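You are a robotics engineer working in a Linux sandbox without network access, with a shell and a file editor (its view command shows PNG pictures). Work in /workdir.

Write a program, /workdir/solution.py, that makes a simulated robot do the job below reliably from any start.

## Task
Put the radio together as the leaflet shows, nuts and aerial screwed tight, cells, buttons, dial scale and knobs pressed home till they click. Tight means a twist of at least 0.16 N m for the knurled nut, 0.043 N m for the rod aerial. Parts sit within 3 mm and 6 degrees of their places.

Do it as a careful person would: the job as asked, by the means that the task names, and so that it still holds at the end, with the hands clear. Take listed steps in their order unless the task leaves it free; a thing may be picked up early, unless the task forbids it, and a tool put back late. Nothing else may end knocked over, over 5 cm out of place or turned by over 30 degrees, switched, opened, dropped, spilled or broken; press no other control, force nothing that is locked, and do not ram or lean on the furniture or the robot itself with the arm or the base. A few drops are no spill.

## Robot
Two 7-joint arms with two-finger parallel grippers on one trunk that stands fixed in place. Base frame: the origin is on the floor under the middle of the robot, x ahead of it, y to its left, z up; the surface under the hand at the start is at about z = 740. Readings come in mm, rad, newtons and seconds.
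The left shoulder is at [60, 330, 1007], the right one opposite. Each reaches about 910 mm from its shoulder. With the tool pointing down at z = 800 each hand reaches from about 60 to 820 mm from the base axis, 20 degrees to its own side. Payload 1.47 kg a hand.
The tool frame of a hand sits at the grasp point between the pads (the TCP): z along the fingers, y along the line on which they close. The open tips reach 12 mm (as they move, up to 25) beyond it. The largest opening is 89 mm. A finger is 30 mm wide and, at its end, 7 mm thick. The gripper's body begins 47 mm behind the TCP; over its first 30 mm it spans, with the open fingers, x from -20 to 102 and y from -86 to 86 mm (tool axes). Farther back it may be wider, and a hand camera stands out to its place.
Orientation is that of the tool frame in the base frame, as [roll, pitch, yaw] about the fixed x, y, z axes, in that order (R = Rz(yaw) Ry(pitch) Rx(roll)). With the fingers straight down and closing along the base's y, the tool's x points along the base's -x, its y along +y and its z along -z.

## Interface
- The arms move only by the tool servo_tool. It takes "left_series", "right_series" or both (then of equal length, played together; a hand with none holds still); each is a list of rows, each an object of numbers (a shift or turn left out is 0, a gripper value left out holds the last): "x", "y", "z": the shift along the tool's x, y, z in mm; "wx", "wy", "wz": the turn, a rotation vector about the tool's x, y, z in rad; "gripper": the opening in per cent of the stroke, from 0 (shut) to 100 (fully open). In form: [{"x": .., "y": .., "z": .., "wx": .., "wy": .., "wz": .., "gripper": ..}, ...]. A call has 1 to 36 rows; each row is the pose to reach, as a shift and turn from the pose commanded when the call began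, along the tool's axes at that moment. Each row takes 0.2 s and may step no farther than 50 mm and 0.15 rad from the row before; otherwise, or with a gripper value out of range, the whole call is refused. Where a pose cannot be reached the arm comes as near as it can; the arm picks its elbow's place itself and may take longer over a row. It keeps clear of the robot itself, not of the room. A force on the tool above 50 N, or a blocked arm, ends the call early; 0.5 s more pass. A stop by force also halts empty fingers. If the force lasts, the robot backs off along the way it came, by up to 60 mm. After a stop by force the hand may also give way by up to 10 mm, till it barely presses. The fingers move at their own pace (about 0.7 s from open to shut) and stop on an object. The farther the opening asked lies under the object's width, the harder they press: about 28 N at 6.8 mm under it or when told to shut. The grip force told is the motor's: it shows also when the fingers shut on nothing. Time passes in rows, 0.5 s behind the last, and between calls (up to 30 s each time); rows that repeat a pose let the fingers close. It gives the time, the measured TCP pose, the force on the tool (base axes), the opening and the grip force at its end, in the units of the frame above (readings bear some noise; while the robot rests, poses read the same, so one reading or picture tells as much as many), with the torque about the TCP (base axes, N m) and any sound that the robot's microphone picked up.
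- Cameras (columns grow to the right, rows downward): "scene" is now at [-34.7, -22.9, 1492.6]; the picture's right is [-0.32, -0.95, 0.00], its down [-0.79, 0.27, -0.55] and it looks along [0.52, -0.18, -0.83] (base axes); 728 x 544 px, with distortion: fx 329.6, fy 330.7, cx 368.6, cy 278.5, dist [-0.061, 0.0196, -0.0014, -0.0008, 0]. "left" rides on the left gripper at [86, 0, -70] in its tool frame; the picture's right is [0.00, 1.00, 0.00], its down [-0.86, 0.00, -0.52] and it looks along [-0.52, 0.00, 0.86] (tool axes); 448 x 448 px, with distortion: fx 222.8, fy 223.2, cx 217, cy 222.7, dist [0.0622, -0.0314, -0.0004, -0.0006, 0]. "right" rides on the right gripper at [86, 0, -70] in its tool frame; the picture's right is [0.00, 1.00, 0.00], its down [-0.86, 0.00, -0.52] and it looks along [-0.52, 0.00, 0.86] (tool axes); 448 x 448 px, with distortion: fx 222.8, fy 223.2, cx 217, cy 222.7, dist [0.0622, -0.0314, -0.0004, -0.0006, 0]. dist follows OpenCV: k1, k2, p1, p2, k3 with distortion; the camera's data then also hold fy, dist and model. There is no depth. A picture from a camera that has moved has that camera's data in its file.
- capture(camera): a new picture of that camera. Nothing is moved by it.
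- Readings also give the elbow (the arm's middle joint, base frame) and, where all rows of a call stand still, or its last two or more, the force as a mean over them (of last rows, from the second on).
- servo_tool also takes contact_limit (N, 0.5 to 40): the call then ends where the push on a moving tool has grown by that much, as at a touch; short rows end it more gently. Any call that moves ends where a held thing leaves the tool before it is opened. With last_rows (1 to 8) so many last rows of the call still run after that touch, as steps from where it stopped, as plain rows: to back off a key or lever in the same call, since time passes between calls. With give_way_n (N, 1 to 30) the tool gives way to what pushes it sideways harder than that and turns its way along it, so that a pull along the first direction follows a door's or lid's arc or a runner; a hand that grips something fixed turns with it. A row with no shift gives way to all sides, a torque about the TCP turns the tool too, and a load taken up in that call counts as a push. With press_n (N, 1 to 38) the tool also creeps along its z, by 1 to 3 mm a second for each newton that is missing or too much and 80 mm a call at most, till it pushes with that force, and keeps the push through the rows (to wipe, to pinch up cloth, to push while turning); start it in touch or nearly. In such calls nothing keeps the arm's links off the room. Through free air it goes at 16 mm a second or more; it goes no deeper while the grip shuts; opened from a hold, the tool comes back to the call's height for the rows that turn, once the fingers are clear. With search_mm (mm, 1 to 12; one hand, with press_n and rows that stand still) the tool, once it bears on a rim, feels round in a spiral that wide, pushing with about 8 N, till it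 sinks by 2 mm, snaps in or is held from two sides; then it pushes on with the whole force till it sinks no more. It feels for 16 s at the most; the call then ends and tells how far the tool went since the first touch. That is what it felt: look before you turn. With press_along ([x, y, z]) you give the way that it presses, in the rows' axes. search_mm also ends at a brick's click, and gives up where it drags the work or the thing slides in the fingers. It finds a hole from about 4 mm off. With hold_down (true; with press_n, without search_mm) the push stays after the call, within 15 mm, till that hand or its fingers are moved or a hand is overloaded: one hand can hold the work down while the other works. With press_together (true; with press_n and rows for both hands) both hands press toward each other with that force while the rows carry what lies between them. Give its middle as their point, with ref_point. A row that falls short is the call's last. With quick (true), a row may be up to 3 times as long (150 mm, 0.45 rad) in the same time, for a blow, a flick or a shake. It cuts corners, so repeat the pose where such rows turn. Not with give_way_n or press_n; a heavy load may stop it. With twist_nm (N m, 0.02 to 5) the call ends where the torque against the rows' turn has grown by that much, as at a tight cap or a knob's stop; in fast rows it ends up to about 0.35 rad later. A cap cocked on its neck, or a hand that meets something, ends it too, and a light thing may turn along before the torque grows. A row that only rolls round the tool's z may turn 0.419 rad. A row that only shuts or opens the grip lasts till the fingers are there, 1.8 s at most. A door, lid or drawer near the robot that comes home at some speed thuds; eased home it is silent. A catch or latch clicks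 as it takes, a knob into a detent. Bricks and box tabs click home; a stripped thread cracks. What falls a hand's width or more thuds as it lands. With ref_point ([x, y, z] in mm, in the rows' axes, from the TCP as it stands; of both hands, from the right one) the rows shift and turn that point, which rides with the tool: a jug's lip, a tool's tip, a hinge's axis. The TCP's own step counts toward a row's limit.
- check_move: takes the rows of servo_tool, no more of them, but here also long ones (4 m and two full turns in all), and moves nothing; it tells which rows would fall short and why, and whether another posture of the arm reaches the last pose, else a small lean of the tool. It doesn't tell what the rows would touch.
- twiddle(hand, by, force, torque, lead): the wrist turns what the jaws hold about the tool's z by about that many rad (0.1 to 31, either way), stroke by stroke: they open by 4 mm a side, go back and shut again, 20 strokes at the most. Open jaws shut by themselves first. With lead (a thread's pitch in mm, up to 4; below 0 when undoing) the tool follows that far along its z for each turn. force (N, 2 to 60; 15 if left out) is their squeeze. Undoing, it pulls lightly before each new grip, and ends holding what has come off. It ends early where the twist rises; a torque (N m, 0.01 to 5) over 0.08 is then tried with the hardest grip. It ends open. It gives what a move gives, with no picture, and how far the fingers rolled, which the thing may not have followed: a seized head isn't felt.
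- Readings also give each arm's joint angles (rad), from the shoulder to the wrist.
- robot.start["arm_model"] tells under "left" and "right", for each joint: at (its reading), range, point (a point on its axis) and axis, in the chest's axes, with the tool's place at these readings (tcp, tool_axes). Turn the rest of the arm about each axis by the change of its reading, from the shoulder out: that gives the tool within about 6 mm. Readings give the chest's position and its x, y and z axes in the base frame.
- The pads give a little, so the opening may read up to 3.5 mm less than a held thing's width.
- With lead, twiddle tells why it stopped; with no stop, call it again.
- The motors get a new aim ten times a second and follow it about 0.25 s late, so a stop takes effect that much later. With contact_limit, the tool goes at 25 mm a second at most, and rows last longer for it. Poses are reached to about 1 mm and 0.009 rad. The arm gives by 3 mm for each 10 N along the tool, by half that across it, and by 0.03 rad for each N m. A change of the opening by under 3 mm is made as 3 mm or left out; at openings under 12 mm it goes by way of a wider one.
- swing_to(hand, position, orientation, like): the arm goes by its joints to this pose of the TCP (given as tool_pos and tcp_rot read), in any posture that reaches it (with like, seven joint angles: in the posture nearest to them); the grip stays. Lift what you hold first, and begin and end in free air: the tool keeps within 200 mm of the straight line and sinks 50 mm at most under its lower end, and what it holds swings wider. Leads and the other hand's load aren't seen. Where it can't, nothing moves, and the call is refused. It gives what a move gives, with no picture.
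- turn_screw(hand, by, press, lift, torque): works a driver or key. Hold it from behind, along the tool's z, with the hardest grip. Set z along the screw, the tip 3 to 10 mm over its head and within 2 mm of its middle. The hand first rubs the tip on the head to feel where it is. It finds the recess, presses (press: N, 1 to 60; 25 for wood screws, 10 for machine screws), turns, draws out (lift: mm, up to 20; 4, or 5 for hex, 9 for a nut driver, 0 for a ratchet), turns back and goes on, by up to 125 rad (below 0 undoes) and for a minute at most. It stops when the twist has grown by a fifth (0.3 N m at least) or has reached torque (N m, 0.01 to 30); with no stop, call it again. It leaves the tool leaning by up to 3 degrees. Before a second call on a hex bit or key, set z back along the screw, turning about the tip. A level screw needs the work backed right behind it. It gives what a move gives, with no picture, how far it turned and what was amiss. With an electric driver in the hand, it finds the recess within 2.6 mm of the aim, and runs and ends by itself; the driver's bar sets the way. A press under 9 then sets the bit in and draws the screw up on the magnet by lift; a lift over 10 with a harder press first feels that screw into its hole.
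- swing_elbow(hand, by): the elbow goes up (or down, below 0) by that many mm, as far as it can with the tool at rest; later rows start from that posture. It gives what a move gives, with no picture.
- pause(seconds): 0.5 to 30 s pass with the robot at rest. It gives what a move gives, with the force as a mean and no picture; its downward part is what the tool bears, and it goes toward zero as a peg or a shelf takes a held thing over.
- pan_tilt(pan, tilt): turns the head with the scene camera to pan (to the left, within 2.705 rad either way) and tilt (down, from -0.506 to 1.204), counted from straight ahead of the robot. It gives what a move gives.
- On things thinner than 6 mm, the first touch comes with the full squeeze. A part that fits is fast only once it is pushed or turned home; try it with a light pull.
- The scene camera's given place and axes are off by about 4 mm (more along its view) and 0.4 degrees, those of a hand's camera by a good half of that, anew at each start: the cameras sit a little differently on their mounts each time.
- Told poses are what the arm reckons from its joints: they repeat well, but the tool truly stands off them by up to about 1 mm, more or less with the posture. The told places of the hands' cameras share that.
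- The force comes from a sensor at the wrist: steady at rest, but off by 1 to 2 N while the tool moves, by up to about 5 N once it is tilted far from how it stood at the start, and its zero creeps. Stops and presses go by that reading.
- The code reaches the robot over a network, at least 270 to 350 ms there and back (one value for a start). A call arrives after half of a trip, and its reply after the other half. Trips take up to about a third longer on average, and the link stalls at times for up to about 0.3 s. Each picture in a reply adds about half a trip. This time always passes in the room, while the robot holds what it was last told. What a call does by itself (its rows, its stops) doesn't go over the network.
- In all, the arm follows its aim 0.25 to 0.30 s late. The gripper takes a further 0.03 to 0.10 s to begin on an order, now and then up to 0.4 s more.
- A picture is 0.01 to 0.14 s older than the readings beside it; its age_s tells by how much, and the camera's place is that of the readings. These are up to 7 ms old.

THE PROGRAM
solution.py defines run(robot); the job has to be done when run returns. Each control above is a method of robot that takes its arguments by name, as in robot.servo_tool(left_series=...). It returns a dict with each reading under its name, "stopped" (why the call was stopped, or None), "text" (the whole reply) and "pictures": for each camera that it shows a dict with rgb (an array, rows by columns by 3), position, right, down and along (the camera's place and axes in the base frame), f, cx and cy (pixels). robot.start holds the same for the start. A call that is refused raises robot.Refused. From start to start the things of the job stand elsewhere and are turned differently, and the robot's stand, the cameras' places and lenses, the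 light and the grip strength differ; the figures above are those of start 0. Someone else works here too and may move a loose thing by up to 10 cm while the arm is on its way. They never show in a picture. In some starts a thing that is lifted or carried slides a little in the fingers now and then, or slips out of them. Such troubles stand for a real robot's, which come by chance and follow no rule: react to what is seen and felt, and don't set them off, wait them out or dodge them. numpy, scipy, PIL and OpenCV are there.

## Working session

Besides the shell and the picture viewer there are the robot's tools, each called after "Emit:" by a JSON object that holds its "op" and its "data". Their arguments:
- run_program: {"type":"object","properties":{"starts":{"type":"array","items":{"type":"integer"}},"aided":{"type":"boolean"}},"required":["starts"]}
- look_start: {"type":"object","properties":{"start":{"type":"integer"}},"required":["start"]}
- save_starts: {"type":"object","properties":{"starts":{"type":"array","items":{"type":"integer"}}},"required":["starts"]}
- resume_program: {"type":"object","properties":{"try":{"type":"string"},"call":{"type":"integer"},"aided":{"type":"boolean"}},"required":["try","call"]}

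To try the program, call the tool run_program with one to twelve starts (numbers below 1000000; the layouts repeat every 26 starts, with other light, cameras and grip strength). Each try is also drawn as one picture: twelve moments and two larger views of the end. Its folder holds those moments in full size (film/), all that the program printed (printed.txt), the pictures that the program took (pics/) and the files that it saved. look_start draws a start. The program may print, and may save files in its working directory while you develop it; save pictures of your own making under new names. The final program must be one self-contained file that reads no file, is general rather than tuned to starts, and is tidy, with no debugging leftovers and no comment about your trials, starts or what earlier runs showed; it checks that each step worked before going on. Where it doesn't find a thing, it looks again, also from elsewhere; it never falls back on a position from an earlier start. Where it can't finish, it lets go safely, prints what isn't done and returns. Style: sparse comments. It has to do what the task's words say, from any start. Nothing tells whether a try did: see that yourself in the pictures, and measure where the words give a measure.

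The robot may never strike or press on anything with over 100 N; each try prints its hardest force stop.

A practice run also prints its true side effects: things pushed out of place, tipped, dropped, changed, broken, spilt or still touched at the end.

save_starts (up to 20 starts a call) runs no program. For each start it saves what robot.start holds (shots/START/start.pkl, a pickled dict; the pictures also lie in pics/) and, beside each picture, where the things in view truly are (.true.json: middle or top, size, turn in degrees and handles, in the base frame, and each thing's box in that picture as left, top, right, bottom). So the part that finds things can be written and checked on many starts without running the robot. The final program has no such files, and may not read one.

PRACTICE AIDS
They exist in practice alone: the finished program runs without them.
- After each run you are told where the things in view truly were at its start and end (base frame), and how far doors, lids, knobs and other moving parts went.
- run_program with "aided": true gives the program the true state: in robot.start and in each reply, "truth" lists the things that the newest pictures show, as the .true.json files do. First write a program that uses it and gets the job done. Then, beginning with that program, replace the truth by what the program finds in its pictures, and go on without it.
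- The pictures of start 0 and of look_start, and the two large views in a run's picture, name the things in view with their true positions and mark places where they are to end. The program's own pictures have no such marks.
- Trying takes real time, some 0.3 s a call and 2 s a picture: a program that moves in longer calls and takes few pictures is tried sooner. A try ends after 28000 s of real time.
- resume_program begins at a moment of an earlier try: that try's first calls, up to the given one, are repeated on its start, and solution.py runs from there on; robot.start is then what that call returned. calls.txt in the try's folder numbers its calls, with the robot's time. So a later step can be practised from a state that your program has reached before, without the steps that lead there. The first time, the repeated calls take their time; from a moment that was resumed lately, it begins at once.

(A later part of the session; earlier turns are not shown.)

```bash
cd /workdir && cat src/90_job.py; cat build.py devlog.py show.sh ed.py
```

```text
# ---------------------------------------------------------------- the job

SURVEY = {'right': [((460, -160, 990), 0), ((530, -160, 970), 31), ((680, -400, 970), 31), ((460, -400, 990), 0), ((460, -640, 990), 0), ((550, -640, 970), 31)],
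          'left': [((460, 200, 990), 0), ((570, 200, 970), 31), ((680, -20, 970), 31), ((460, -20, 990), 0)]}
HEIGHTS = {'chassis': TABLE, 'panel': TABLE + 88.8}


class Job:
    def __init__(self, robot):
        self.robot, self.world, self.steps = robot, World(), leaflet_steps()
        self.left, self.right = Hand(robot, 'left', self.world), Hand(robot, 'right', self.world)
        self.left.other, self.right.other = self.right, self.left

    # ---- looking

    def overview(self):
        views = []
        for hand in (self.right, self.left):
            views += [hand.look(tool_pose(point, 0, pitch)) for point, pitch in SURVEY[hand.side]]
        return views

    def survey(self):
        world = self.world
        views = self.overview()
        world.discover(world.things[:len(LARGE)], views)
        marks = [thing for thing in world.besides() if thing.kind in ('chassis', 'cabinet', 'panel', 'tray')]
        for thing in marks:
            thing.pose = levelled(thing.pose)
        for hand in (self.right, self.left):
            fit(marks, [view for view in views if view.arm is hand], (), (4, 3, 2, 1.5, 1.2), (3, 3, 0.01, 1e-4, 1e-4, 0.03), True)
            print(hand.side, step_between(np.eye(4), hand.mount) * [1, 1, 1, 1e3, 1e3, 1e3])
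        for view in views:
            view.cover(world.besides())
        world.discover(world.things[len(LARGE):], views)
        print('survey', ' | '.join(f'{t.kind} {t.quality:.2f} ' + ('' if t.pose is None else str(t.middle.round().astype(int).tolist())) for t in world.things))

    def calibrate(self):
        """Finds how the right camera sits on its mount, from all round the chassis."""
        chassis, views, sights = self.world.first('chassis'), [], []
        for _ in range(4):
            options = self.right.viewpoints(chassis.middle - 30 * Z, 215, (0,), ignore=[chassis])
            target, sight = next(((T, s) for T, s in options if all(s @ other < 0.92 for other in sights)), (None, None))
            if target is not None:
                views.append(self.right.look(target))
                sights.append(sight)
        quality = fit([chassis], views, self.world.besides(chassis), (5, 4, 3, 2, 1.5, 1.5, 1.2, 1.2), (4, 4, 0.01, 1e-4, 1e-4, 0.03), True, 0.25)
        print('calibrate', len(views), quality, step_between(np.eye(4), self.right.mount) * [1, 1, 1, 1e3, 1e3, 1e3], chassis.pose[:3, 3], heading(chassis.pose[:3, 0]))
        chassis.mounted = True

    def locate(self, thing, views, radius=40):
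        """Whether the pictures show the thing within a radius of where it was."""
        for view in views:
            view.cover(self.world.besides(thing))
        before = thing.pose
        found = self.world.find(thing, views, around(thing.middle, radius + thing.shape.radius), GOOD, 0.7)
        print('  locate', thing.kind, found, round(thing.quality, 2), thing.middle, 'moved', apply(thing.pose, thing.shape.middle) - apply(before, thing.shape.middle), 'tilt', round(leaning(thing.pose @ pose(R=DOWN)), 1))
        return found

    def hunt(self, thing):
        """Looks for a thing near where it was, then all over the table."""
        if thing.pose is not None:
            point = np.r_[thing.middle[:2], TABLE + 10]
            hand = self.right if point[1] < 0 else self.left
            views, sights = [], []
            for _ in range(3):
                options = hand.viewpoints(point, 260, ignore=[thing])
                target, sight = next(((T, s) for T, s in options if all(s @ other < 0.9 for other in sights)), (None, None))
                if target is not None:
                    views.append(hand.look(target))
                    sights.append(sight)
                    if self.locate(thing, views, 150):
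                        return
        views = self.overview()
        thing.pose = None
        for view in views:
            view.cover(self.world.besides())
        self.world.discover([thing], views)
        if thing.pose is None:
            raise Trouble(f'the {thing.kind} is nowhere to be seen')

    def sight_radio(self, step, views):
        """Fits the chassis or the panel, and moves all that is mounted along with it."""
        base = self.world.first(step.base)
        before, others = base.pose, self.world.besides(base)
        base.pose = levelled(before, HEIGHTS[step.base])
        quality = fit([base], views, others, (5, 4, 3, 2, 1.5, 1.2), (3, 3, 1, 0.003, 0.003, 0.03), sway=0.05)[0]
        print('  radio', round(quality, 2), base.pose[:3, 3], round(heading(base.pose[:3, 0]), 2), step_between(before, base.pose) * [1, 1, 1, 1e3, 1e3, 1e3])
        for thing in others:
            if thing.mounted:
                thing.pose = base.pose @ inv(before) @ thing.pose

    def sight_load(self, hand, view):
        """Measures how the part sits in the fingers."""
        thing = hand.held
        quality = fit([thing], [view], self.world.besides(thing), (5, 4, 3, 2, 1.5, 1.2), (2, 0.3, 0.7, 0.01, 0.04, 0.01), sway=0.02, axes=view.tool[:3, :3])[0]
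        before, hand.grip = hand.grip, inv(view.tool) @ thing.pose
        M = pose(thing.shape.middle)
        print('  load', round(quality, 2), np.round(colour_fit(thing, [view]), 1), step_between(before @ M, hand.grip @ M) * [1, 1, 1, 1e3, 1e3, 1e3])

    # ---- picking up

    def seatings(self, step):
        """For each of a step's holds that the right hand can use at the radio: its cost and the best turn of the part."""
        base, options = self.world.first(step.base).pose, list(itertools.product(step.holds, step.turns))
        cost = sum(self.right.solve([base @ pose(Z * height) @ step.seat @ S @ hold for hold, S in options])[1] for height in (0, step.entry + 60)) / 2
        cost = cost.reshape(len(step.holds), -1)
        return [(row.min() + leaning(step.seat @ hold) / 15, hold, step.turns[row.argmin()]) for hold, row in zip(step.holds, cost) if np.isfinite(row.min())]

    def direct_offers(self, step, T, seatings):
        parts = [T @ S for S in SYMMETRY.get(step.kind, [np.eye(4)])]
        return [(cost + leaning(part @ hold) / 15, part @ hold, part, step.width) for cost, hold, _ in seatings for part in parts if leaning(part @ hold) < 40]

    def grasp(self, thing, plan):
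        """Takes the thing with the hold that the plan gives once it has been seen from close by; False if there is none."""
        hold = plan(None)
        for _ in range(4):
            if hold is None:
                return False
            hand, tool = hold.hand, hold.tool
            tips = apply(tool, Z * 24)
            over = max(40, ((apply(thing.pose, thing.shape.corners) - tips) @ upward(tool)).max() + 22)
            hover = shifted(tool, upward(tool) * over) @ pose((-5, 0, -8))
            asides = [hover @ pose(offset) for offset in ((-75, 0, -25), (-70, 0, -70), (0, 70, -40), (0, -70, -40), (-50, 0, -110), (0, 0, -60))]
            aside = next((T for T, strain in zip(asides, hand.solve(asides)[1]) if np.isfinite(strain) and hand.clearance([T]) > 12), hover)
            hand.open_to(max(hold.opening, 30))
            views = [hand.look(aside), hand.look(hover)]
            if not self.locate(thing, views):
                if not self.locate(thing, views[1:], 120):
                    self.hunt(thing)
                hold = plan(None)
                continue
            hold = plan(tool)
            if hold and hold.hand is hand and gap(hold.tool, tool)[0] < 25 and gap(hold.tool, tool)[1] < 25:
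                break
        else:
            raise Trouble(f'the {thing.kind} does not stay in sight')
        above = shifted(hold.tool, upward(hold.tool) * (over - 12))
        hand.glide(above, opening=hold.opening)
        try:
            if hand.touch(hold.tool, 5) > 2.5:
                raise Trouble(f'the fingers met something over the {thing.kind}')
            hand.close_on(thing, hold)
        except Trouble:
            hand.open_to(hold.opening)
            hand.glide(above)
            raise
        return True

    def lift(self, hand):
        up = upward(hand.aim)
        hand.glide(*(shifted(hand.aim, up * height) for height in (4, 12, 40)))

    def fetch(self, step):
        """Carries a part that cannot be taken as it lies to a free spot where it can."""
        thing = step.thing

        def plan(near):
            offers = loose_offers(thing)
            holds = [hand.best_hold(offers, near) for hand in (self.right, self.left)]
            return min(filter(None, holds), key=lambda hold: hold.cost, default=None)

        if not self.grasp(thing, plan):
            raise Trouble(f'no hand can get at the {thing.kind}')
        hand = self.right if self.right.held else self.left
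        self.lift(hand)
        self.set_down(hand, step)

    def free_spots(self, thing):
        spots = np.array([(x, y, TABLE) for x in range(270, 620, 30) for y in range(-780, 120, 30)], float)
        others = self.world.besides(thing)
        room = np.min([other.shape.distance(apply(inv(other.pose), spots + Z * max(5, lowest(other) + 3 - TABLE))) for other in others], axis=0)
        room = np.minimum(room, spots[:, 0] - 200) - thing.shape.radius
        cost = np.maximum(70 - room, 0) / 15 + np.linalg.norm(spots[:, :2] - (400, -150), axis=1) / 300
        return [(cost[k], spots[k]) for k in np.argsort(cost) if room[k] > 15]

    def set_down(self, hand, step):
        thing, seatings = hand.held, self.seatings(step)
        _, way, drop = ways_down(thing, hand.grip)[0]
        spots = self.free_spots(thing)[:40]
        way = shifted(way, -apply(way, thing.shape.middle) * (1, 1, 0) + Z * (drop - apply(way, thing.shape.corners)[:, 2].min()))
        options = [(cost, pose(spot) @ yaw) for cost, spot in spots for yaw in spins(Z, 12)]
        costs = hand.solve([T @ way @ inv(hand.grip) for _, T in options])[1] + [cost for cost, _ in options]
        chosen = None
        for k in np.argsort(costs)[:min(40, np.isfinite(costs).sum())]:
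            target = options[k][1] @ way @ inv(hand.grip)
            if hand.clearance([shifted(target, Z * height) for height in (8, 30)], hand.width + 16, limit=6) > 4:
                chosen = target if chosen is None else chosen
                if self.taker(step).best_hold(self.offers(step, options[k][1] @ pose(Z * -thing.shape.low[2]), seatings)):
                    chosen = target
                    break
        if chosen is None:
            raise Trouble(f'there is no room to put the {thing.kind} down')
        hand.go(shifted(chosen, Z * 30))
        hand.glide(shifted(chosen, Z * 10))
        hand.touch(shifted(chosen, -1.0 * Z), 2.5, 2)
        hand.let_go(hand.width + 16)
        hand.glide(shifted(hand.aim, Z * (thing.shape.radius + 25)))

    def taker(self, step):
        return self.left if step.kind == 'speaker' else self.right

    def offers(self, step, T, seatings):
        """Holds on a part lying at T from which it gets to its seat without being put down."""
        if step.kind == 'speaker':
            return [(leaning(T @ hold) / 15, T @ hold, T, 26.2) for hold in holding((0, 0, 13.5), 26.2, (0, 90, 180, 270))]
        return self.direct_offers(step, T, seatings)

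    def hand_over(self, step, seatings):
        """The left hand turns the part upright in the air, and the right one takes it from there."""
        left, right, thing = self.left, self.right, step.thing
        options = [(cost, pose((x, y, 930)) @ yaw @ pose(R=step.seat[:3, :3]) @ pose(-thing.shape.middle), hold, S)
                   for x, y in ((400, -120), (470, -120), (400, -220)) for yaw in spins(Z, 12) for cost, hold, _ in seatings for S in SYMMETRY.get(step.kind, [np.eye(4)])]
        givers, takers = [T @ S @ inv(left.grip) for _, T, _, S in options], [T @ hold for _, T, hold, _ in options]
        costs = left.solve(givers)[1] + right.solve(takers)[1] + [option[0] for option in options]
        for k in np.argsort(costs)[:np.isfinite(costs).sum()]:
            relative = inv(takers[k]) @ givers[k]
            points = apply(relative, np.r_[WRIST.face, fingers(round(left.width)).face])
            if min(WRIST.distance(points).min(), fingers(round(step.width + 18)).distance(points).min()) > 6:
                break
        else:
            raise Trouble(f'the hands cannot pass the {thing.kind} between them')
        print('  meet', costs[k], givers[k][:3, 2], givers[k][:3, 0], takers[k][:3, 0])
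        right.rest()
        left.go(givers[k])
        _, _, hold, S = options[k]
        thing.pose, left.grip = thing.pose @ inv(S), left.grip @ inv(S)
        right.open_to(step.width + 18)
        views = [right.look(thing.pose @ hold @ pose(offset)) for offset in ((-50, 0, -90), (0, 0, -45))]
        before = thing.pose
        quality = fit([thing], views, left.body(), (8, 6, 5, 4, 3, 2, 1.5, 1.2), (4, 4, 4, 0.05, 0.05, 0.05))[0]
        print('  passed', quality, step_between(before, thing.pose) * [1, 1, 1, 1e3, 1e3, 1e3])
        taken = Hold(0, right, thing.pose @ hold, thing.pose, step.width, step.width + 18)
        right.glide(taken.tool @ pose(-30 * Z))
        if right.touch(taken.tool, 5) > 2.5:
            raise Trouble(f'the right hand met something on the way to the {thing.kind}')
        right.close_on(thing, taken)
        left.let_go(left.width + 16)
        left.glide(left.aim @ pose(-60 * Z))
        left.rest()
        thing.pose = right.tool @ right.grip

    def take(self, step):
        """Gets the step's part into the right hand."""
        thing, seatings = step.thing, self.seatings(step)
        if not seatings:
            raise Trouble(f'the place of the {thing.kind} is out of reach')
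        hand = self.taker(step)
        for _ in range(4):
            if thing.pose is None:
                self.hunt(thing)
            if self.grasp(thing, lambda near: hand.best_hold(self.offers(step, thing.pose, seatings), near)):
                self.lift(hand)
                return self.hand_over(step, seatings) if hand is self.left else None
            self.fetch(step)
        raise Trouble(f'the {thing.kind} cannot be held as its place asks')

    # ---- putting in

    def place(self, step):
        hand, thing, base = self.right, step.thing, self.world.first(step.base)
        seats = [step.seat @ S for S in step.turns]
        seat = seats[np.argmin(hand.solve([base.pose @ T @ inv(hand.grip) for T in seats])[1])]

        def target(height):
            return base.pose @ pose(Z * height) @ seat @ inv(hand.grip)

        high = max(step.entry + 22, TABLE + 128 - apply(base.pose @ seat, thing.shape.corners)[:, 2].min())
        for height in (high, step.entry + 4):
            if height == high:
                hand.go(target(high))
            else:
                hand.glide(target(high - 5))
                if hand.touch(target(height), 4) > 2:
                    raise Trouble(f'the {thing.kind} met something over its place')
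            view = hand.look()
            self.sight_load(hand, view)
            self.sight_radio(step, [view])
        hand.glide(target(step.entry + 2))
        print('  at entry', step_between(target(step.entry + 2), hand.tool) @ np.kron(np.eye(2), base.pose[:3, :3]) * [1, 1, 1, 1e3, 1e3, 1e3])
        left = hand.touch(target(step.short - 1), 5, 2)
        print('  down', left - 1, step_between(target(step.short), hand.tool) @ np.kron(np.eye(2), base.pose[:3, :3]) * [1, 1, 1, 1e3, 1e3, 1e3], hand.force)
        if left > 2.5:
            hand.servo([hand.aim] * 2, press_n=10, search_mm=3, press_along=(-hand.tool[2, :3]).tolist())
            print('  searched', step_between(target(step.short), hand.tool) @ np.kron(np.eye(2), base.pose[:3, :3]) * [1, 1, 1, 1e3, 1e3, 1e3], hand.force)
        return seat

    def fit_part(self, step):
        hand, thing, base = self.right, step.thing, self.world.first(step.base)
        if hand.held is not thing:
            self.take(step)
        seat = self.place(step)
        if step.finish == 'screw':
            self.screw(step)
        hand.let_go(step.width + step.play)
        thing.pose, thing.mounted = base.pose @ step.seat, True
        way = upward(hand.aim) if step.kind != 'cell' else Z
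        hand.glide(shifted(hand.aim, way * 8), shifted(hand.aim, way * max(30, TABLE + 150 - hand.aim[2, 3])), step=20)
        if step.finish == 'press':
            self.press(step)
        self.inspect(step)

    def screw(self, step):
        for _ in range(3):
            self.right.call('twiddle', hand='right', by=30, lead=1.0, torque=0.2 if step.kind == 'nut' else 0.06)
        self.right.held = None

    def press(self, step):
        hand, thing, base = self.right, step.thing, self.world.first(step.base)
        hand.open_to(0)
        top = apply(step.seat, (0, 0, thing.shape.high[2]))
        spot = top * (0.9, 1, 1) if step.kind == 'cell' else top
        targets = [base.pose @ T for T in holding(spot, 0, (0, 90, 180, 270))]
        costs = [gap(T, hand.tool)[1] / 90 - min(hand.clearance([T], ignore=[thing]), 4) for T in targets] + hand.solve(targets)[1]
        target = targets[np.argmin(costs)]
        hand.go(shifted(target, Z * max(25, TABLE + 150 - target[2, 3])))
        hand.touch(shifted(target, -2 * Z), 4)
        print('  pressing from', hand.tool[2, 3] - target[2, 3])
        for force in (15, 25, 35):
            reply = hand.servo([hand.aim] * 3, press_n=force)
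            print('  pressed', force, hand.tool[2, 3] - target[2, 3], hand.force)
            if 'click' in reply['text']:
                break
        hand.glide(shifted(target, Z * max(25, TABLE + 150 - target[2, 3])))

    def inspect(self, step):
        thing, base = step.thing, self.world.first(step.base)
        view = self.right.look()
        self.sight_radio(step, [view])
        seen = Thing(thing.kind, thing.pose)
        quality = fit([seen], [view], self.world.besides(thing), (5, 4, 3, 2, 1.5, 1.2), (2, 2, 3, 0.05, 0.05, 0.05), sway=0.02)[0]
        print('  inspect', round(quality, 2), step_between(step.seat, inv(base.pose) @ seen.pose) * [1, 1, 1, 1e3, 1e3, 1e3])

    def do(self, step):
        print('STEP', step.kind)
        free = [thing for thing in self.world.things if thing.kind == step.kind and not thing.mounted]
        step.thing = min(free, key=lambda thing: np.inf if thing.pose is None else np.linalg.norm(thing.middle - self.world.first('chassis').middle))
        self.fit_part(step)


def run(robot):
    job = Job(robot)
    job.survey()
    job.calibrate()
    for step in job.steps:
        job.do(step)
"""build.py final | build.py [until] [run state] [experiment file]"""
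import sys,glob,pickle,zlib,base64
src=''.join(open(f).read() for f in sorted(glob.glob('src/*.py')))
a=sys.argv[1:]
if a[:1]!=['final']:
    resume=None
    if len(a)>2:
        run=glob.glob(f'runs/{a[1]}*')[0]
        start,states=pickle.load(open(run+'/states.pkl','rb')); s=dict(states[a[2]],start=start,step=int(a[2].rstrip('h')))
        resume=base64.b64encode(zlib.compress(pickle.dumps(s))).decode(); print('resume',run,'call',s['n'])
    src+=f'\n\nUNTIL = {a[0] if a else 99}\nRESUME = {resume!r}\n'+open('devlog.py').read()+(open(a[3]).read() if len(a)>3 else '')
open('solution.py','w').write(src); compile(src,'solution.py','exec')


# ================================================================ development harness
import pickle as _pickle, time as _time, traceback as _tb, base64 as _b64, zlib as _zlib
np.set_printoptions(precision=2, suppress=True, linewidth=200)
_say, _lines = print, []


def print(*a, **k):
    _lines.append(' '.join(str(x) for x in a))


_KNOWN = ('clock', 'left_', 'right_', 'chest ', 'head pan')


class _Log:
    def __init__(s, robot, start, n):
        s._r, s.start, s.Refused, s.log, s.n, s.last = robot, start, robot.Refused, [], n, dict(robot.start)

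    def __getattr__(s, name):
        def call(**k):
            t = _time.time(); s.n += 1
            try:
                r = getattr(s._r, name)(**k)
            except s.Refused as e:
                s.log.append((name, k, 'refused: ' + str(e), 0, s.n)); print(f'    [{s.n}] {name} REFUSED {e}'); raise
            q = {a: b for a, b in r.items() if a != 'pictures'}
            things = [(th.kind, th.pose, th.mounted) for th in JOB.world.things] if name == 'capture' and JOB else None
            q['pictures'] = {c: {**{a: (cv2.imencode('.png', b)[1] if a == 'rgb' else b) for a, b in p.items()}, 'things': things, 'mount': getattr(JOB, c).mount if JOB and c != 'scene' else None} for c, p in r.get('pictures', {}).items()}
            s.log.append((name, k, q, _time.time() - t, s.n))
            if name == 'capture':
                print(f'    [{s.n}] capture', k['camera'])
            else:
                s.last.update(q)
                side = k.get('hand') or ('left' if 'left_series' in k else 'right')
                rows = k.get(side + '_series', [])
                extra = ' | '.join(l for l in r['text'].split('\n') if not l.startswith(_KNOWN) and 'joints allow' not in l)
                opts = {a: b for a, b in k.items() if a not in ('left_series', 'right_series', 'hand', 'position', 'orientation', 'like', 'press_along')}
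                print(f'    [{s.n}] {r["clock"]} {name[:5]} {side[0]} {len(rows) or ""}', opts or '', f'g{rows[0]["gripper"] * .888:.0f}' if rows and 'gripper' in rows[0] else '',
                      r[side + '_tool_pos'], 'F', r[side + '_force'], 'w', r[side + '_gripper_width'], extra)
            return r
        return call


def _state(job):
    things = job.world.things
    return dict(n=LOG.n, things=[(t.kind, t.pose, t.mounted, t.quality) for t in things], steps=[s.thing and things.index(s.thing) for s in job.steps],
                hands={h.side: dict(mount=h.mount, cast=h.cast, eyes=h.eyes[-40:], aim=h.aim, grip=h.grip, held_width=h.held_width, held=h.held and things.index(h.held)) for h in (job.left, job.right)},
                last={a: b for a, b in LOG.last.items() if a not in ('pictures', 'truth')})


JOB, STATES, _init, _do, _place, _run = None, {}, Job.__init__, Job.do, Job.place, run


def _new_init(self, robot):
    global JOB
    _init(self, robot); JOB = self


class _Stop(BaseException):
    pass


def _new_do(self, step):
    k = self.steps.index(step)
    STATES[str(k)] = _state(self)
    if k >= UNTIL:
        raise _Stop
    print(f'=== {k} {step.kind} at call {LOG.n}')
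    return _do(self, step)


def _new_place(self, step):
    STATES[f'{self.steps.index(step)}h'] = _state(self)
    return _place(self, step)


Job.__init__, Job.do, Job.place = _new_init, _new_do, _new_place


def run(robot):
    global LOG
    t = _time.time(); c = _time.process_time()
    saved = RESUME and _pickle.loads(_zlib.decompress(_b64.b64decode(RESUME)))
    LOG = _Log(robot, {**saved['start'], **saved['last']} if saved else robot.start, saved['n'] if saved else 0)
    try:
        if saved:
            LOG.last = dict(LOG.start); LOG.start = saved['start']
            job = Job(LOG); things = job.world.things
            for th, (_, T, m, q) in zip(things, saved['things']):
                th.pose, th.mounted, th.quality = T, m, q
            for s, k in zip(job.steps, saved['steps']):
                s.thing = None if k is None else things[k]
            for h in (job.left, job.right):
                h.__dict__.update(saved['hands'][h.side]); h.held = None if h.held is None else things[h.held]; h.read(saved['last'])
            if 'experiment' in globals():
                experiment(job)
            else:
                for step in job.steps[saved['step']:]:
                    job.do(step)
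        else:
            _run(LOG)
    except _Stop:
        pass
    except Exception:
        print(_tb.format_exc()); _say(_tb.format_exc()[-300:])
    finally:
        open('dev.txt', 'w').write('\n'.join(_lines) + '\n')
        _say('real', round(_time.time() - t), 'cpu', round(_time.process_time() - c), 'calls', LOG.n, 'in calls', round(sum(l[3] for l in LOG.log)))
        _pickle.dump(({a: b for a, b in LOG.start.items() if a != 'pictures'}, LOG.log), open('log.pkl', 'wb'))
        _pickle.dump(({a: b for a, b in LOG.start.items() if a != 'pictures'}, STATES), open('states.pkl', 'wb'))
#!/bin/bash
# show.sh run [from-pattern] : compact view of dev.txt
f=$(ls -d runs/$1* | head -1)/dev.txt
if [ -n "$2" ]; then sed -n "/$2/,\$p" $f; else cat $f; fi | grep -v '\] capture' | sed -e "s/contact_limit/cl/; s/[{}',]//g; s/  */ /g" | cut -c1-${W:-200}
import os
def sub(f,a,b,n=1):
    f=f if os.path.exists(f) else [g for g in ('src/'+x for x in os.listdir('src')) if g[4:].startswith(f)][0]
    s=open(f).read(); assert s.count(a)>=1,(f,a); assert n==0 or s.count(a)==1,('many',f,a); open(f,'w').write(s.replace(a,b))
```

```bash
cd /workdir && cat ov.py dz.py dl.py t9.py t10.py; ls runs; ls runs/* | head -40
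```

```text
"""ov.py run n[:kinds] ... : overlays of the believed poses (as of the next capture if +) on logged pictures"""
from dz import *
run=sys.argv[1]; ims=[]; size=int(sys.argv[2])
for a in sys.argv[3:]:
    n,*k=a.split(':'); w,arms,vs=replay(run,(int(n),)); v=vs[0]; kinds=k[0].split(',') if k else []
    ths=[t for t in w.besides() if any(t.kind.startswith(x) for x in kinds) and v.shows(t.middle,t.shape.radius)]
    ims.append(label(overlay(v,ths,size if ths else size/448,others=[t for t in w.besides() if t not in ths],whole=not ths,pad=14),n))
sheet(ims)
"""dev: load the sources and logs"""
import time,json,sys,glob,pickle
for _f in sorted(glob.glob('src/*.py')): exec(compile(open(_f).read(),_f,'exec'))
import dl
from PIL import Image
np.set_printoptions(precision=2,suppress=True,linewidth=200)
class FakeRobot:
    class Refused(Exception): pass
    def __init__(s,start): s.start=start
def views_of(run,sel=None):
    start,log,pics=dl.load(run); r=FakeRobot(start); arms={s:Arm(r,s) for s in ('left','right')}; vs=[]
    for p in pics[:sel]:
        if p['side']=='scene': continue
        a=arms[p['side']]; a.read(p['state']); v=View(a,p); v.n=p['n']; vs.append(v)
    return arms,vs
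NAMES={'radio chassis':'chassis','transformer':'transformer','square speaker':'speaker','amplifier board':'amplifier','tuner board':'tuner','ferrite rod':'rod','radio cabinet':'cabinet','control panel':'panel','carrying handle':'handle','radio cell':'cell','knurled nut':'nut','red band button':'red button','yellow band button':'yellow button','blue band button':'blue button'}
def truth(s):
    out=[]
    for c in ('scene','right','left'):
        for t in json.load(open(f'shots/{s%26}/pics/000_{c}.true.json'))['things']:
            k=(NAMES.get(t['name'],t['name']),tuple(t['centre']),t['yaw'],t['tilt'])
            if k not in out: out.append(k)
    return out
def truth_things(s,flat=True):
    out=[]
    for kind,c,yaw,tilt in truth(s):
        if flat and abs(tilt-(90 if kind=='speaker' else 0))>3.5: continue
        th=Thing(kind); R=turn(Z,yaw); th.pose=pose(c)@R@pose(-th.shape.middle); out.append(th)
    return out
def overlay(v,things,s=3,gain=1.2,pad=8,others=(),whole=False,rotate=False):
    u=[v.project(apply(t.pose,t.shape.edge[v.visible_edges(t.shape,t.pose,[o for o in (*things,*others) if o is not t])])) for t in things]
    u=np.concatenate(u) if u else np.zeros((0,2))
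    if whole or not len(u): a,b=np.array([0,0]),np.array([448,400])
    else: a=np.maximum(u.min(0).astype(int)-pad,0); b=np.minimum(u.max(0).astype(int)+pad,448)
    if s>20: s=s/max(b-a)
    im=cv2.resize(v.rgb[a[1]:b[1],a[0]:b[0]],None,fx=s,fy=s,interpolation=cv2.INTER_CUBIC); im=np.clip(im*gain,0,255).astype(np.uint8)
    for q in ((u-a+.5)*s-.5): cv2.circle(im,tuple(np.round(q*16).astype(int).tolist()),int(min(12,4+3*s)),(0,255,255),-1,cv2.LINE_AA,4)
    return im[::-1,::-1] if rotate else im
def sheet(ims,out='tmp/a.png',width=1800):
    x=y=h=0;W=np.zeros((6000,width,3),np.uint8)
    for im in ims:
        im=im[:,:width]
        if x+im.shape[1]>width: x=0;y+=h+2;h=0
        W[y:y+im.shape[0],x:x+im.shape[1]]=im; x+=im.shape[1]+2;h=max(h,im.shape[0])
    Image.fromarray(W[:y+h]).save(out)
def label(im,text):
    im=np.ascontiguousarray(im); cv2.putText(im,str(text),(2,12),0,.42,(255,0,255),1,cv2.LINE_AA); return im
def replay(run,ns):
    """views with the world and mount as they were when each was taken"""
    start,log,pics=dl.load(run); r=FakeRobot(start); w=World(); arms={s:Hand(r,s,w) for s in('left','right')}; vs=[]
    arms['left'].other,arms['right'].other=arms['right'],arms['left']
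    for p in pics:
        a=arms[p['side']]
        if p['n'] in ns or a.cast is None:
            a.read(p['state']); v=View(a,p); v.n=p['n']
            if p['n'] in ns:
                vs.append(v); a.mount=p['mount']
                for t,(k,T,m) in zip(w.things,p['things']): t.pose,t.mounted=T,m
    return w,arms,vs
"""dev: load logs"""
import pickle,glob,cv2,numpy as np
def load(run):
    start,log=pickle.load(open(glob.glob(f'runs/{run}*')[0]+'/log.pkl','rb'))
    last=dict(start); pics=[]
    for n,(name,k,r,t,*m) in enumerate(log):
        n=m[0]-1 if m else n
        if isinstance(r,str): continue
        for c,p in r['pictures'].items():
            p['rgb']=cv2.imdecode(p['rgb'],1); p['side']=c; p['n']=n+1; p['state']=dict(last); pics.append(p)
        last.update({a:b for a,b in r.items() if a!='pictures'})
    return start,log,pics
SURVEYS=sorted(r[5:] for r in glob.glob('runs/009_*')+glob.glob('runs/010_*'))
from dz import *
def hold(tip,w,a=0,p=0): return tool_pose(tip,a,p)@pose((0,0,-fingertip(w)))
w=World(); w.things=[]; B=pose((500,0,740))
def add(k,T): t=Thing(k,B@T); w.things.append(t); return t
def room(T,o):
    pts=np.concatenate([Shape(fingers(o).solids,1.5).face if o not in C else C[o],fingers(o).corners,WRIST.face,WRIST.corners]); C[o]=pts[:len(pts)-len(fingers(o).corners)-len(WRIST.face)-len(WRIST.corners)]
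    P=apply(B@T,pts); r=[(t.shape.distance(apply(inv(t.pose),P[np.linalg.norm(P-t.middle,axis=1)<t.shape.radius+20][:20000] if (np.linalg.norm(P-t.middle,axis=1)<t.shape.radius+20).any() else P[:1])).min(),t.kind) for t in w.things]
    back=min((min(fingers(o).distance(q).min(),WRIST.distance(q).min()),t.kind) for t in w.things for q in [apply(inv(B@T)@t.pose,t.shape.corners)])
    m=min(min(r),back); return f'{m[0]:.1f}{m[1][:3]}'
C={}
add('chassis',np.eye(4))

for dx in(-2,-4,-6): print('transf',dx,[room(pose((-42,1,11))@hold((dx,0,14),13,a),17) for a in(0,180)])
add('transformer',pose((-42,1,11)))
S=pose((-38,-35.5,40))@turn(X,-90)
add('speaker',S); add('amplifier',pose((38,-3,11))); add('tuner',pose((40,-28,11)))
for x in CELL_XS:
    for roll in (0,-10,-14,-18):
        print('cell',x,roll,[(h,[room(pose((x,25,23.6+h))@turn(X,roll)@hold((-x*.1,0,-3),25.2,a),29) for a in(0,180)]) for h in(6,7,8,9,10)])
    print('press',[(a,room(hold((x*.9,25,36.3),0,a),0)) for a in(0,90,180,270)])
for x in CELL_XS: add('cell',pose((x,25,23.6)))
add('rod',pose((0,25,56.6)))
print('cab',[room(pose((0,0,6))@hold((0,y,72),3.7,0),10) for y in(-44.15,44.15)],[room(pose((0,0,6))@hold((x,0,72),3.7,90),10) for x in(-87.15,87.15)])
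add('cabinet',pose((0,0,6)))
print('panel',room(pose((0,0,88.8))@hold((0,-28,10.7),23.3,0),29)); add('panel',pose((0,0,88.8)))
print('handle',room(pose((0,0,98))@hold((0,0,28),15.6,0),22)); add('handle',pose((0,0,98)))
for x in STUD_XS: print('nut',[room(pose((x,0,101.7))@hold((0,0,5.5),22,a),30) for a in range(0,180,20)])
for x in STUD_XS: add('nut',pose((x,0,101.7)))
for x,k in zip(STEM_XS,CAPS): print(k,[room(pose((x,29,98.5))@hold((0,dy,4),16,90),20) for dy in (0,3)],'press',room(pose((x,32,98.5))@hold((0,0,12.8),0,90),0)); add(k,pose((x,29,98.5)))
print('dial',room(pose((0,-28,108.8))@hold((0,0,1),68,90),72))
for x,k,d in((-60,'volume knob',21.6),(60,'tuning knob',28)): print(k,[room(pose((x,-28,99))@hold((0,dy,5),d,90),round(d+4)) for dy in(0,-3,-5)],[room(pose((x,-28,99))@hold((0,0,15.5),0,a),0) for a in (0,90)]); add(k,pose((x,-28,99)))
print('aerial',[room(pose((44,29,99))@hold((0,0,50),9,a),17) for a in range(0,180,30)])
from dz import *
st=pickle.load(open('shots/0/start.pkl','rb'))
for s in range(26):
    job=Job(FakeRobot(st)); c=[k for k in truth(s) if k[0]=='chassis'][0]; B=pose((*c[1][:2],740))@turn(Z,c[2])
    job.world.first('chassis').pose=B; job.world.first('panel').pose=B@pose(Z*88.8)
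    out=[min([x[0] for x in job.seatings(step)],default=99) for step in job.steps]
    print(s,c[1][:2],c[2],' '.join(f'{x:.1f}' for x in out))
002_start1
004_start0
005_start0
006_start0
007_start0
008_start0
009_start1
009_start17
009_start19
009_start7
010_start0
010_start10
010_start16
010_start18
010_start21
010_start25
010_start6
010_start9
011_start0
012_start0
013_start0
014_start0
runs/002_start1:
pics

runs/004_start0:
calls.txt
film
film.png
log.pkl
pics
printed.txt
solution.py

runs/005_start0:
calls.txt
film
film.png
log.pkl
pics
printed.txt
solution.py

runs/006_start0:
calls.txt
film
film.png
log.pkl
pics
printed.txt
solution.py

runs/007_start0:
calls.txt
film
film.png
log.pkl
pics
printed.txt
solution.py

runs/008_start0:
```

```bash
cd /workdir && python3 build.py 4 && ls start0/pics && cat tab.py | head -30
```

```text
000_left.json
000_left.png
000_right.json
000_right.png
000_scene.json
000_scene.png
import json,collections
T=collections.defaultdict(list)
for s in range(26):
    seen=[]
    for c in ('scene','right','left'):
        for t in json.load(open(f'shots/{s}/pics/000_{c}.true.json'))['things']:
            k=(t['name'],tuple(t['centre']))
            if k in seen: continue
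            seen.append(k); T[t['name']].append((s,t))
for n,l in T.items():
    print(n,l[0][1]['size'],len(l), set(k for s,t in l for k in t))
    print('   ',' | '.join(f"{s}: {t['centre'][0]:.0f},{t['centre'][1]:.0f},{t['centre'][2]:.0f} y{t['yaw']:.0f} t{t['tilt']}" for s,t in l))
```

Emit:
{"op": "run_program", "data": {"starts": [0]}}

```text
start 0: the program ran to its end; ended at 325 s after 157 calls; force stops 0; side effects: none; picture: runs/015_start0/film.png
truly, at the start (base frame, mm): radio chassis middle [556.0, -286.0, 796.0], turned -90.0 degrees; transformer middle [701.0, 112.0, 755.0], turned -24.0 degrees; square speaker middle [278.0, -59.0, 750.0], turned -140.0 degrees; amplifier board middle [654.0, -13.0, 783.0], turned -90.0 degrees; tuner board middle [655.0, -89.0, 778.0], turned -90.0 degrees; ferrite rod middle [534.0, 65.0, 754.0], turned -90.0 degrees; radio cabinet middle [683.0, -544.0, 784.0], turned -123.0 degrees; control panel middle [489.0, -553.0, 750.0], turned 86.0 degrees; carrying handle middle [645.0, -295.0, 758.0], turned -90.0 degrees; radio cell middle [759.0, 71.0, 753.0], turned 39.0 degrees; radio cell middle [374.0, 96.0, 753.0], turned 59.0 degrees; radio cell middle [620.0, 113.0, 761.0], turned -40.0 degrees; knurled nut middle [711.0, -270.0, 746.0], turned 161.0 degrees; knurled nut middle [405.0, -104.0, 746.0], turned 156.0 degrees; red band button middle [602.0, -67.0, 754.0], turned -171.0 degrees; yellow band button middle [708.0, -129.0, 746.0], turned -19.0 degrees
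truly, at the end (base frame, mm): radio chassis middle [554.0, -280.0, 796.0], turned -91.0 degrees; transformer middle [557.0, -238.0, 762.0], turned -91.0 degrees; square speaker middle [530.0, -242.0, 780.0], turned 89.0 degrees; amplifier board middle [546.0, -318.0, 786.0], turned -91.0 degrees; tuner board middle [520.0, -325.0, 791.0], turned -89.0 degrees; ferrite rod middle [541.0, 60.0, 755.0], turned -86.0 degrees; radio cabinet middle [683.0, -544.0, 784.0], turned -123.0 degrees; control panel middle [489.0, -553.0, 750.0], turned 86.0 degrees; carrying handle middle [645.0, -295.0, 758.0], turned -90.0 degrees; radio cell middle [759.0, 71.0, 753.0], turned 39.0 degrees; radio cell middle [374.0, 96.0, 753.0], turned 59.0 degrees; radio cell middle [622.0, 114.0, 761.0], turned -36.0 degrees; knurled nut middle [711.0, -270.0, 746.0], turned 161.0 degrees; knurled nut middle [405.0, -104.0, 746.0], turned 156.0 degrees; red band button middle [616.0, -67.0, 754.0], turned -167.0 degrees; yellow band button middle [717.0, -127.0, 746.0], turned -24.0 degrees
real 359 cpu 41 calls 157 in calls 318
```

```bash
cd /workdir && W=260 ./show.sh 015 '=== 0'
```

```text
=== 0 transformer at call 30
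STEP transformer
 [31] 84.6 servo l 1 g31 [300.9 430.1 1060.0] F [-0.5 -0.1 0.0] w 30.8 
 [32] 87.7 swing r [329.8 -639.4 1059.5] F [0.2 0.2 -0.2] w 88.8 
 [33] 90.3 swing l [632.8 149.5 845.4] F [-0.4 0.2 0.0] w 30.8 
 [35] 92.4 servo l 3 [699.3 116.7 821.1] F [-0.4 -0.1 0.6] w 30.8 
 locate transformer True 0.52 [702.96 111.09 756.78] moved [ 0.88 -1.08 3.39] tilt 48.4
 [37] 94.7 servo l 1 g31 [706.2 112.5 805.8] F [-0.7 0.1 0.9] w 30.8 
 [38] 96.8 servo l 6 cl: 5 [705.0 111.2 775.9] F [-0.6 0.2 0.0] w 30.8 
 [39] 98.2 servo l 2 g0 [705.0 111.2 776.2] F [-0.5 -0.1 0.1] w 13.2 
 [40] 99.7 servo l 3 [704.7 113.5 813.5] F [-0.9 0.1 -1.2] w 13.2 
 [41] 101.4 servo l 3 [705.1 113.5 902.3] F [-0.4 0.2 -0.6] w 13.2 
 [42] 104.0 swing l [354.6 -200.7 900.1] F [0.0 0.0 -0.4] w 13.2 
 [43] 105.7 servo l 4 [355.7 -201.1 799.1] F [-0.5 0.5 -0.4] w 13.2 
 [44] 106.9 servo l 1 [355.1 -200.8 779.3] F [-0.5 0.1 -0.2] w 13.2 
 [45] 108.8 servo l 6 cl: 2.5 [355.9 -200.8 773.2] F [-0.4 0.0 0.4] w 13.2 stopped in row 5 (left hand): the force on the tool changed by as much as was asked; the commanded pose now lies on the rows line as far along as the tool got
 [46] 110.3 servo l 2 g29 [355.9 -200.8 773.2] F [-0.5 0.1 0.1] w 28.9 
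 [47] 111.5 servo l 2 [354.7 -200.8 815.5] F [-0.5 0.2 0.2] w 28.9 
 [48] 113.2 servo r 1 g31 [330.2 -639.5 1059.6] F [0.0 -0.4 -0.6] w 30.8 
 [49] 114.4 servo l 1 [353.6 -200.2 839.1] F [-0.6 0.2 -0.3] w 28.9 
 [50] 117.2 swing l [514.3 178.8 976.2] F [-0.5 0.0 0.1] w 28.9 
 [51] 119.2 swing l [298.6 429.1 1060.3] F [-0.6 0.1 0.4] w 28.9 
 [52] 122.1 swing r [434.8 -366.4 959.6] F [0.5 -0.2 0.3] w 30.8 
 [53] 124.0 swing r [324.7 -147.7 872.3] F [0.0 0.2 -0.1] w 30.8 
 [55] 126.8 servo r 3 [359.6 -207.7 834.1] F [0.1 0.4 -0.2] w 30.8 
 locate transformer True 0.65 [ 362.03 -210.63 751. ] moved [ 0.82 -0.62 -5.83] tilt 0.0
 [57] 129.2 servo r 2 g31 [359.9 -206.8 807.2] F [0.5 -0.2 -0.1] w 30.8 
 [58] 131.4 servo r 6 cl: 5 [360.5 -206.5 779.9] F [0.4 0.1 0.0] w 30.8 
 [59] 132.8 servo r 2 g0 [360.5 -206.5 780.0] F [0.5 0.1 0.1] w 12.7 
 [60] 134.3 servo r 3 [359.8 -206.6 819.4] F [0.1 0.7 -0.5] w 12.7 
 [61] 135.9 servo r 3 [359.7 -206.2 900.2] F [0.0 0.2 -0.6] w 12.7 
 [62] 137.7 swing r [556.3 -239.0 908.6] F [0.2 0.1 -0.6] w 12.7 
 load 0.64 [ 1.8 857.5] [ -1.14 -0.13 1.02 -2.89 -25.95 0.3 ]
 radio 0.59 [ 555.62 -286.22 739.75] -90.04 [ 0.06 -0.22 -0.25 1.9 0.39 0.19]
 [64] 139.3 servo r 1 [556.6 -239.9 903.8] F [0.4 0.1 -0.3] w 12.7 
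 [65] 144.4 servo r 21 cl: 4 [556.4 -239.8 799.4] F [0.1 0.4 -0.3] w 12.7 
 load 0.61 [ 2. 859.4] [ 0.09 -0.03 0.07 2.08 12.69 -2.6 ]
 radio 0.53 [ 555.22 -285.88 740.14] -90.02 [-0.4 0.34 0.39 -2.77 -1.14 0.25]
 [67] 146.0 servo r 1 [555.7 -239.6 798.2] F [0.1 0.2 -0.2] w 12.7 
 at entry [-0.54 -0.32 0.06 2.01 -6.87 2.56]
 [68] 147.7 servo r 4 cl: 5 [556.0 -239.4 791.0] F [0.3 0.0 -0.6] w 12.7 
 down -1.1358553733188304 [-0.74 -0.03 -1.14 2.01 -6.87 2.56] [ 0.3 0. -0.6]
 [69] 149.2 servo r 2 g17 [556.1 -239.5 791.3] F [0.0 -0.2 0.0] w 16.7 
 [70] 151.2 servo r 6 [555.8 -239.7 890.2] F [0.0 -0.1 -0.8] w 16.7 
 radio 0.6 [ 555.2 -286.41 739.94] -89.86 [-0.02 -0.53 -0.2 2.13 1.01 2.88]
 inspect 0.53 [ -0.61 0.72 -1.94 -5.85 0.74 -18.37]
=== 1 speaker at call 71
STEP speaker
 [72] 153.9 servo l 1 g44 [300.2 429.9 1060.0] F [-0.5 0.1 0.0] w 44.0 
 [73] 155.2 servo r 1 [555.9 -239.4 900.7] F [0.2 0.1 0.0] w 16.7 
 [74] 158.6 swing r [329.2 -639.3 1059.7] F [0.3 -0.1 0.0] w 16.7 
 [75] 160.7 swing l [374.2 213.0 962.4] F [-0.1 0.3 0.3] w 44.0 
 [76] 162.5 swing l [226.8 2.8 850.8] F [-0.5 0.0 -0.1] w 44.0 
 [78] 164.7 servo l 3 [275.6 -54.6 825.9] F [-0.5 0.4 0.6] w 44.0 
 locate speaker True 0.84 [277.99 -58.99 750.5 ] moved [-0.15 -0.56 0. ] tilt 0.0
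 [80] 166.6 servo l 1 g44 [278.3 -59.2 806.6] F [-0.1 -0.2 0.1] w 44.0 
 [81] 168.7 servo l 6 cl: 5 [277.9 -59.5 778.0] F [-0.4 0.5 0.2] w 44.0 
 [82] 170.6 servo l 2 g0 [277.9 -59.5 778.3] F [-0.1 0.6 0.5] w 25.9 
 [83] 172.0 servo l 3 [277.9 -59.1 818.2] F [-0.5 0.1 -0.1] w 25.9 
 meet 0.7864109291253025 [ 0.5 -0.87 -0. ] [ 0. -0. 1.] [-0.5 0.87 0. ]
 [84] 175.9 swing l [385.6 -196.5 930.4] F [0.0 0.0 -0.5] w 25.9 
 [85] 177.3 servo r 1 g76 [329.7 -639.4 1060.0] F [-0.1 -0.2 0.1] w 75.9 
 [86] 181.0 swing r [429.1 -271.8 1047.0] F [0.3 -0.1 0.1] w 75.6 
 [88] 183.0 servo r 3 [403.8 -228.8 1002.0] F [0.4 -0.2 -0.1] w 75.9 
 passed 0.6063652934773359 [ 0.86 0.97 -9.64 420.52 258.67 21.43]
 [90] 186.2 servo r 5 [419.3 -250.4 971.9] F [0.5 0.7 -0.2] w 75.9 
 [91] 189.0 servo r 6 cl: 5 [411.6 -237.7 945.2] F [0.7 0.5 -0.4] w 75.9 
 [92] 191.1 servo r 2 g0 [412.3 -238.4 945.3] F [0.2 -0.3 0.5] w 58.1 
 [93] 192.5 servo l 2 g42 [386.4 -196.1 930.2] F [0.0 0.1 -0.2] w 42.1 
 [94] 194.0 servo l 2 [355.4 -144.0 930.7] F [-0.2 0.6 0.0] w 42.1 
 [95] 195.4 servo l 2 [356.0 -143.2 937.4] F [-0.6 0.5 -0.3] w 42.1 left hand out of reach approached as far as the arm can: row 1 (row 1: the arm would meet the robots body; short by 22.0 mm and 0.0 rad)
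 [96] 198.6 swing l [577.3 178.0 1007.4] F [-0.1 0.7 0.6] w 42.1 
 [97] 201.3 swing l [300.2 430.6 1060.2] F [-0.4 0.2 0.0] w 42.1 
 [98] 205.1 swing r [521.7 -248.6 924.3] F [0.1 -0.2 0.1] w 58.1 
 load 0.62 [ 1.4 7104.8] [ 0.9 0.01 0.13 -2.51 48.24 9.12]
 radio 0.63 [ 555.3 -286. 740.48] -89.91 [ 0.1 0.41 0.54 -1.18 0.13 -0.95]
 [100] 206.8 servo r 1 [521.9 -248.6 919.9] F [0.5 -0.2 0.1] w 58.1 
 [101] 210.8 servo r 16 cl: 4 [521.7 -248.4 843.5] F [0.1 0.4 -0.2] w 58.1 
 load 0.55 [ 1.5 7128.2] [-0.06 0.03 0.09 -2.58 2.29 -0.12]
 radio 0.62 [ 555.2 -286.24 740.54] -89.83 [-0.1 -0.24 0.06 -0.45 -1.47 1.5 ]
 [103] 212.4 servo r 1 [521.8 -248.2 841.6] F [0.1 0.3 0.2] w 58.1 
 at entry [-0.29 0.5 0.06 1.3 -1.34 -5.01]
 [104] 216.9 servo r 18 cl: 5 [521.4 -248.6 807.3] F [0.1 -0.1 0.3] w 58.1 
 down -1.243246354007377 [ 0.09 0.06 -1.24 1.3 -1.34 -5.01] [ 0.1 -0.1 0.3]
 [105] 218.3 servo r 2 g63 [521.4 -248.6 807.4] F [-0.1 0.0 -0.1] w 63.2 
 [106] 220.4 servo r 5 [521.6 -248.9 890.5] F [0.3 0.1 -0.2] w 63.2 
 radio 0.62 [ 556.23 -286.55 740.61] -90.1 [ 1.03 -0.3 0.07 -0.08 0.41 -4.7 ]
 inspect 0.67 [ 0.38 -1.04 -1.83 -46.49 0.9 7.27]
=== 2 amplifier at call 107
STEP amplifier
 [108] 222.5 servo r 1 g30 [521.6 -248.9 890.1] F [0.3 0.1 -0.1] w 30.0 
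 [109] 224.0 servo r 2 [521.1 -249.3 930.6] F [0.2 0.3 -0.3] w 30.0 
 [110] 226.4 swing r [654.3 -92.6 930.4] F [-0.1 -0.1 0.1] w 30.0 
 [111] 227.9 servo r 2 [654.2 -93.5 900.0] F [0.5 -0.1 0.1] w 30.0 
 [113] 230.0 servo r 3 [656.4 -18.0 874.0] F [0.3 0.6 -0.1] w 30.0 
 locate amplifier False 0.4 [653.09 -12.97 783. ] moved [0. 0. 0.] tilt 0.0
 locate amplifier True 0.36 [663.6 -10.9 784.54] moved [10.52 2.07 1.54] tilt 7.1
 [115] 234.2 servo r 3 [658.7 -98.5 890.1] F [0.5 0.1 0.0] w 30.0 
 [117] 237.0 servo r 3 [666.8 -22.8 875.3] F [0.3 0.1 0.2] w 30.0 
 locate amplifier True 0.47 [665.77 -7.18 784.82] moved [2.17 3.72 0.27] tilt 4.3
 [119] 240.5 servo r 2 g20 [664.7 -8.5 856.9] F [0.1 -0.3 0.1] w 20.0 
 [120] 242.6 servo r 6 cl: 5 [666.4 -8.2 828.1] F [0.6 -0.4 -0.2] w 20.0 
 [121] 244.2 servo r 2 g0 [666.3 -8.1 828.2] F [0.6 -0.6 -0.3] w 1.6 
 [122] 245.8 servo r 3 [663.8 -7.8 869.0] F [0.2 -0.3 0.4] w 1.6 
 [123] 248.3 servo r 3 [663.3 -7.7 958.5] F [0.3 -0.4 0.1] w 1.6 
 [124] 251.2 swing r [553.1 -323.4 960.8] F [0.2 -0.1 0.0] w 1.6 
 [125] 253.1 servo r 1 [553.2 -324.7 946.6] F [0.1 0.0 -0.3] w 1.6 
 load 0.56 [ 0.3 90.3] [ 1.93 -0.08 0.26 -3.26 -9.65 -2.33]
 radio 0.57 [ 555.79 -286.44 739.66] -90.14 [-0.44 0.11 -0.95 -2.34 1.14 -0.83]
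 [127] 254.9 servo r 1 [552.7 -326.5 940.4] F [0.2 -0.2 -0.2] w 1.6 
 [128] 259.1 servo r 17 cl: 4 [552.9 -326.5 859.8] F [0.6 0.0 -0.1] w 1.6 
 load 0.59 [ 0.9 92.8] [ 0.53 -0.07 -0.13 2.09 11.68 1.77]
 radio 0.6 [ 556.05 -286.39 740. ] -90.15 [ 0.26 0.05 0.34 0.86 -0.86 -0.02]
 [130] 260.8 servo r 1 [553.0 -326.2 858.3] F [0.5 0.1 -0.4] w 1.6 
 at entry [-0.38 -0.11 0.34 2.39 0.68 -2.71]
 [131] 262.3 servo r 15 cl: 5 [553.5 -326.2 857.9] F [0.2 0.1 0.6] w 1.6 stopped in row 4 (right hand): the force on the tool changed by as much as was asked; the commanded pose now lies on the rows line as far along as the tool got
 down 28.44309459183231 [-0.38 0.39 28.44 1.39 -0.32 -3.71] [0.2 0.1 0.6]
 [132] 270.9 servo r 2 press_n: 10 search_mm: 3 [551.6 -323.0 831.5] F [0.2 0.0 0.0] w 1.6 the right tool went since the first touch: [-2.9 3.5 -26.3] | stopped in row 2 (right hand): it sank and bears again or is held from two sides; the commanded pose is now
 searched [-3.63 -1.53 2.05 0.47 17.68 -9.72] [0.2 0. 0. ]
 [133] 272.4 servo r 2 g9 [551.7 -323.0 831.5] F [0.2 0.0 -0.4] w 8.1 
 [134] 274.1 servo r 4 [551.5 -322.9 889.9] F [0.5 0.0 -0.2] w 8.1 
 radio 0.59 [ 554.55 -285.74 739.62] -90.74 [ -1.5 0.65 -0.39 2.83 0.36 -10.32]
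 inspect 0.46 [-0.37 -0.88 -0.35 -1.3 -8. 35.78]
=== 3 tuner at call 135
STEP tuner
 [136] 276.1 servo r 1 g30 [551.4 -322.6 890.0] F [0.6 -0.1 0.0] w 30.0 
 [137] 278.0 swing r [657.7 -163.5 933.8] F [0.4 0.5 -0.2] w 30.0 
 [139] 280.1 servo r 4 [658.8 -93.4 864.4] F [0.4 0.0 0.3] w 30.0 
 locate tuner True 0.41 [672.01 -88.93 779.23] moved [17.86 0.06 1.23] tilt 11.6
 [141] 282.5 servo r 2 g20 [670.8 -81.9 845.3] F [0.2 -0.3 0.0] w 20.0 
 [142] 284.6 servo r 6 cl: 5 [673.0 -82.7 816.8] F [0.0 -0.3 0.3] w 20.0 
 [143] 286.0 servo r 2 g0 [672.5 -81.7 817.3] F [0.1 -0.2 0.2] w 1.6 
 [144] 288.3 servo r 3 [669.8 -81.8 856.6] F [0.4 -0.1 -0.4] w 1.6 
 [145] 290.0 servo r 3 [669.8 -81.6 959.7] F [0.5 -0.4 0.5] w 1.6 
 [146] 292.9 swing r [526.7 -325.6 959.8] F [0.6 -0.3 -0.5] w 1.6 
 [147] 294.0 servo r 1 [526.5 -326.0 937.4] F [0.2 0.1 -0.2] w 1.6 
 load 0.61 [ 1.6 125. ] [ 0.22 -0.1 -0.11 -2.35 -5.71 -2.77]
 radio 0.59 [ 554.43 -285.78 739.41] -90.76 [-0.12 -0.04 -0.21 -2.71 -1.11 -0.39]
 [149] 295.7 servo r 1 [525.8 -325.5 931.6] F [0.3 0.0 -0.2] w 1.6 
 [150] 299.9 servo r 17 cl: 4 [526.1 -325.4 849.1] F [0.4 0.0 -0.2] w 1.6 
 load 0.6 [ 1.8 124.1] [ 0.96 -0.01 -0.01 -0.36 -1.58 1.78]
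 radio 0.6 [ 555.04 -285.72 740.09] -90.67 [ 0.6 0.06 0.68 0.47 -1.45 1.47]
 [152] 301.6 servo r 1 [526.5 -326.9 848.4] F [0.4 -0.1 0.0] w 1.6 
 at entry [ 0.13 0.02 0.41 -1.48 -2.17 -1.03]
 [153] 303.7 servo r 15 cl: 5 [527.1 -326.8 842.6] F [0.5 0.1 0.2] w 1.6 stopped in row 6 (right hand): the force on the tool changed by as much as was asked; the commanded pose now lies on the rows line as far along as the tool got
 down 23.11078265638802 [ 0.02 0.6 23.11 -1.48 -2.17 0.97] [0.5 0.1 0.2]
 [154] 321.2 servo r 2 press_n: 10 search_mm: 3 [525.3 -331.1 838.2] F [-1.6 -2.7 7.6] w 1.6 the right tool went since the first touch: [-2.3 -4.0 -4.1]
 searched [ 4.33 -1.16 18.71 4.79 15.77 -10.13] [-1.6 -2.7 7.6]
 [155] 322.9 servo r 2 g8 [524.9 -331.1 838.1] F [0.0 -0.4 0.2] w 8.1 
 [156] 324.5 servo r 4 [524.7 -329.4 886.0] F [0.5 -0.4 0.2] w 8.1 
 radio 0.36 [ 554.02 -284.39 739.23] -90.71 [-1.02 1.34 -0.86 7.34 9.04 -0.55]
 inspect 0.36 [ 1.06 -2. 0.87 18.37 -6.06 -6.97]
```

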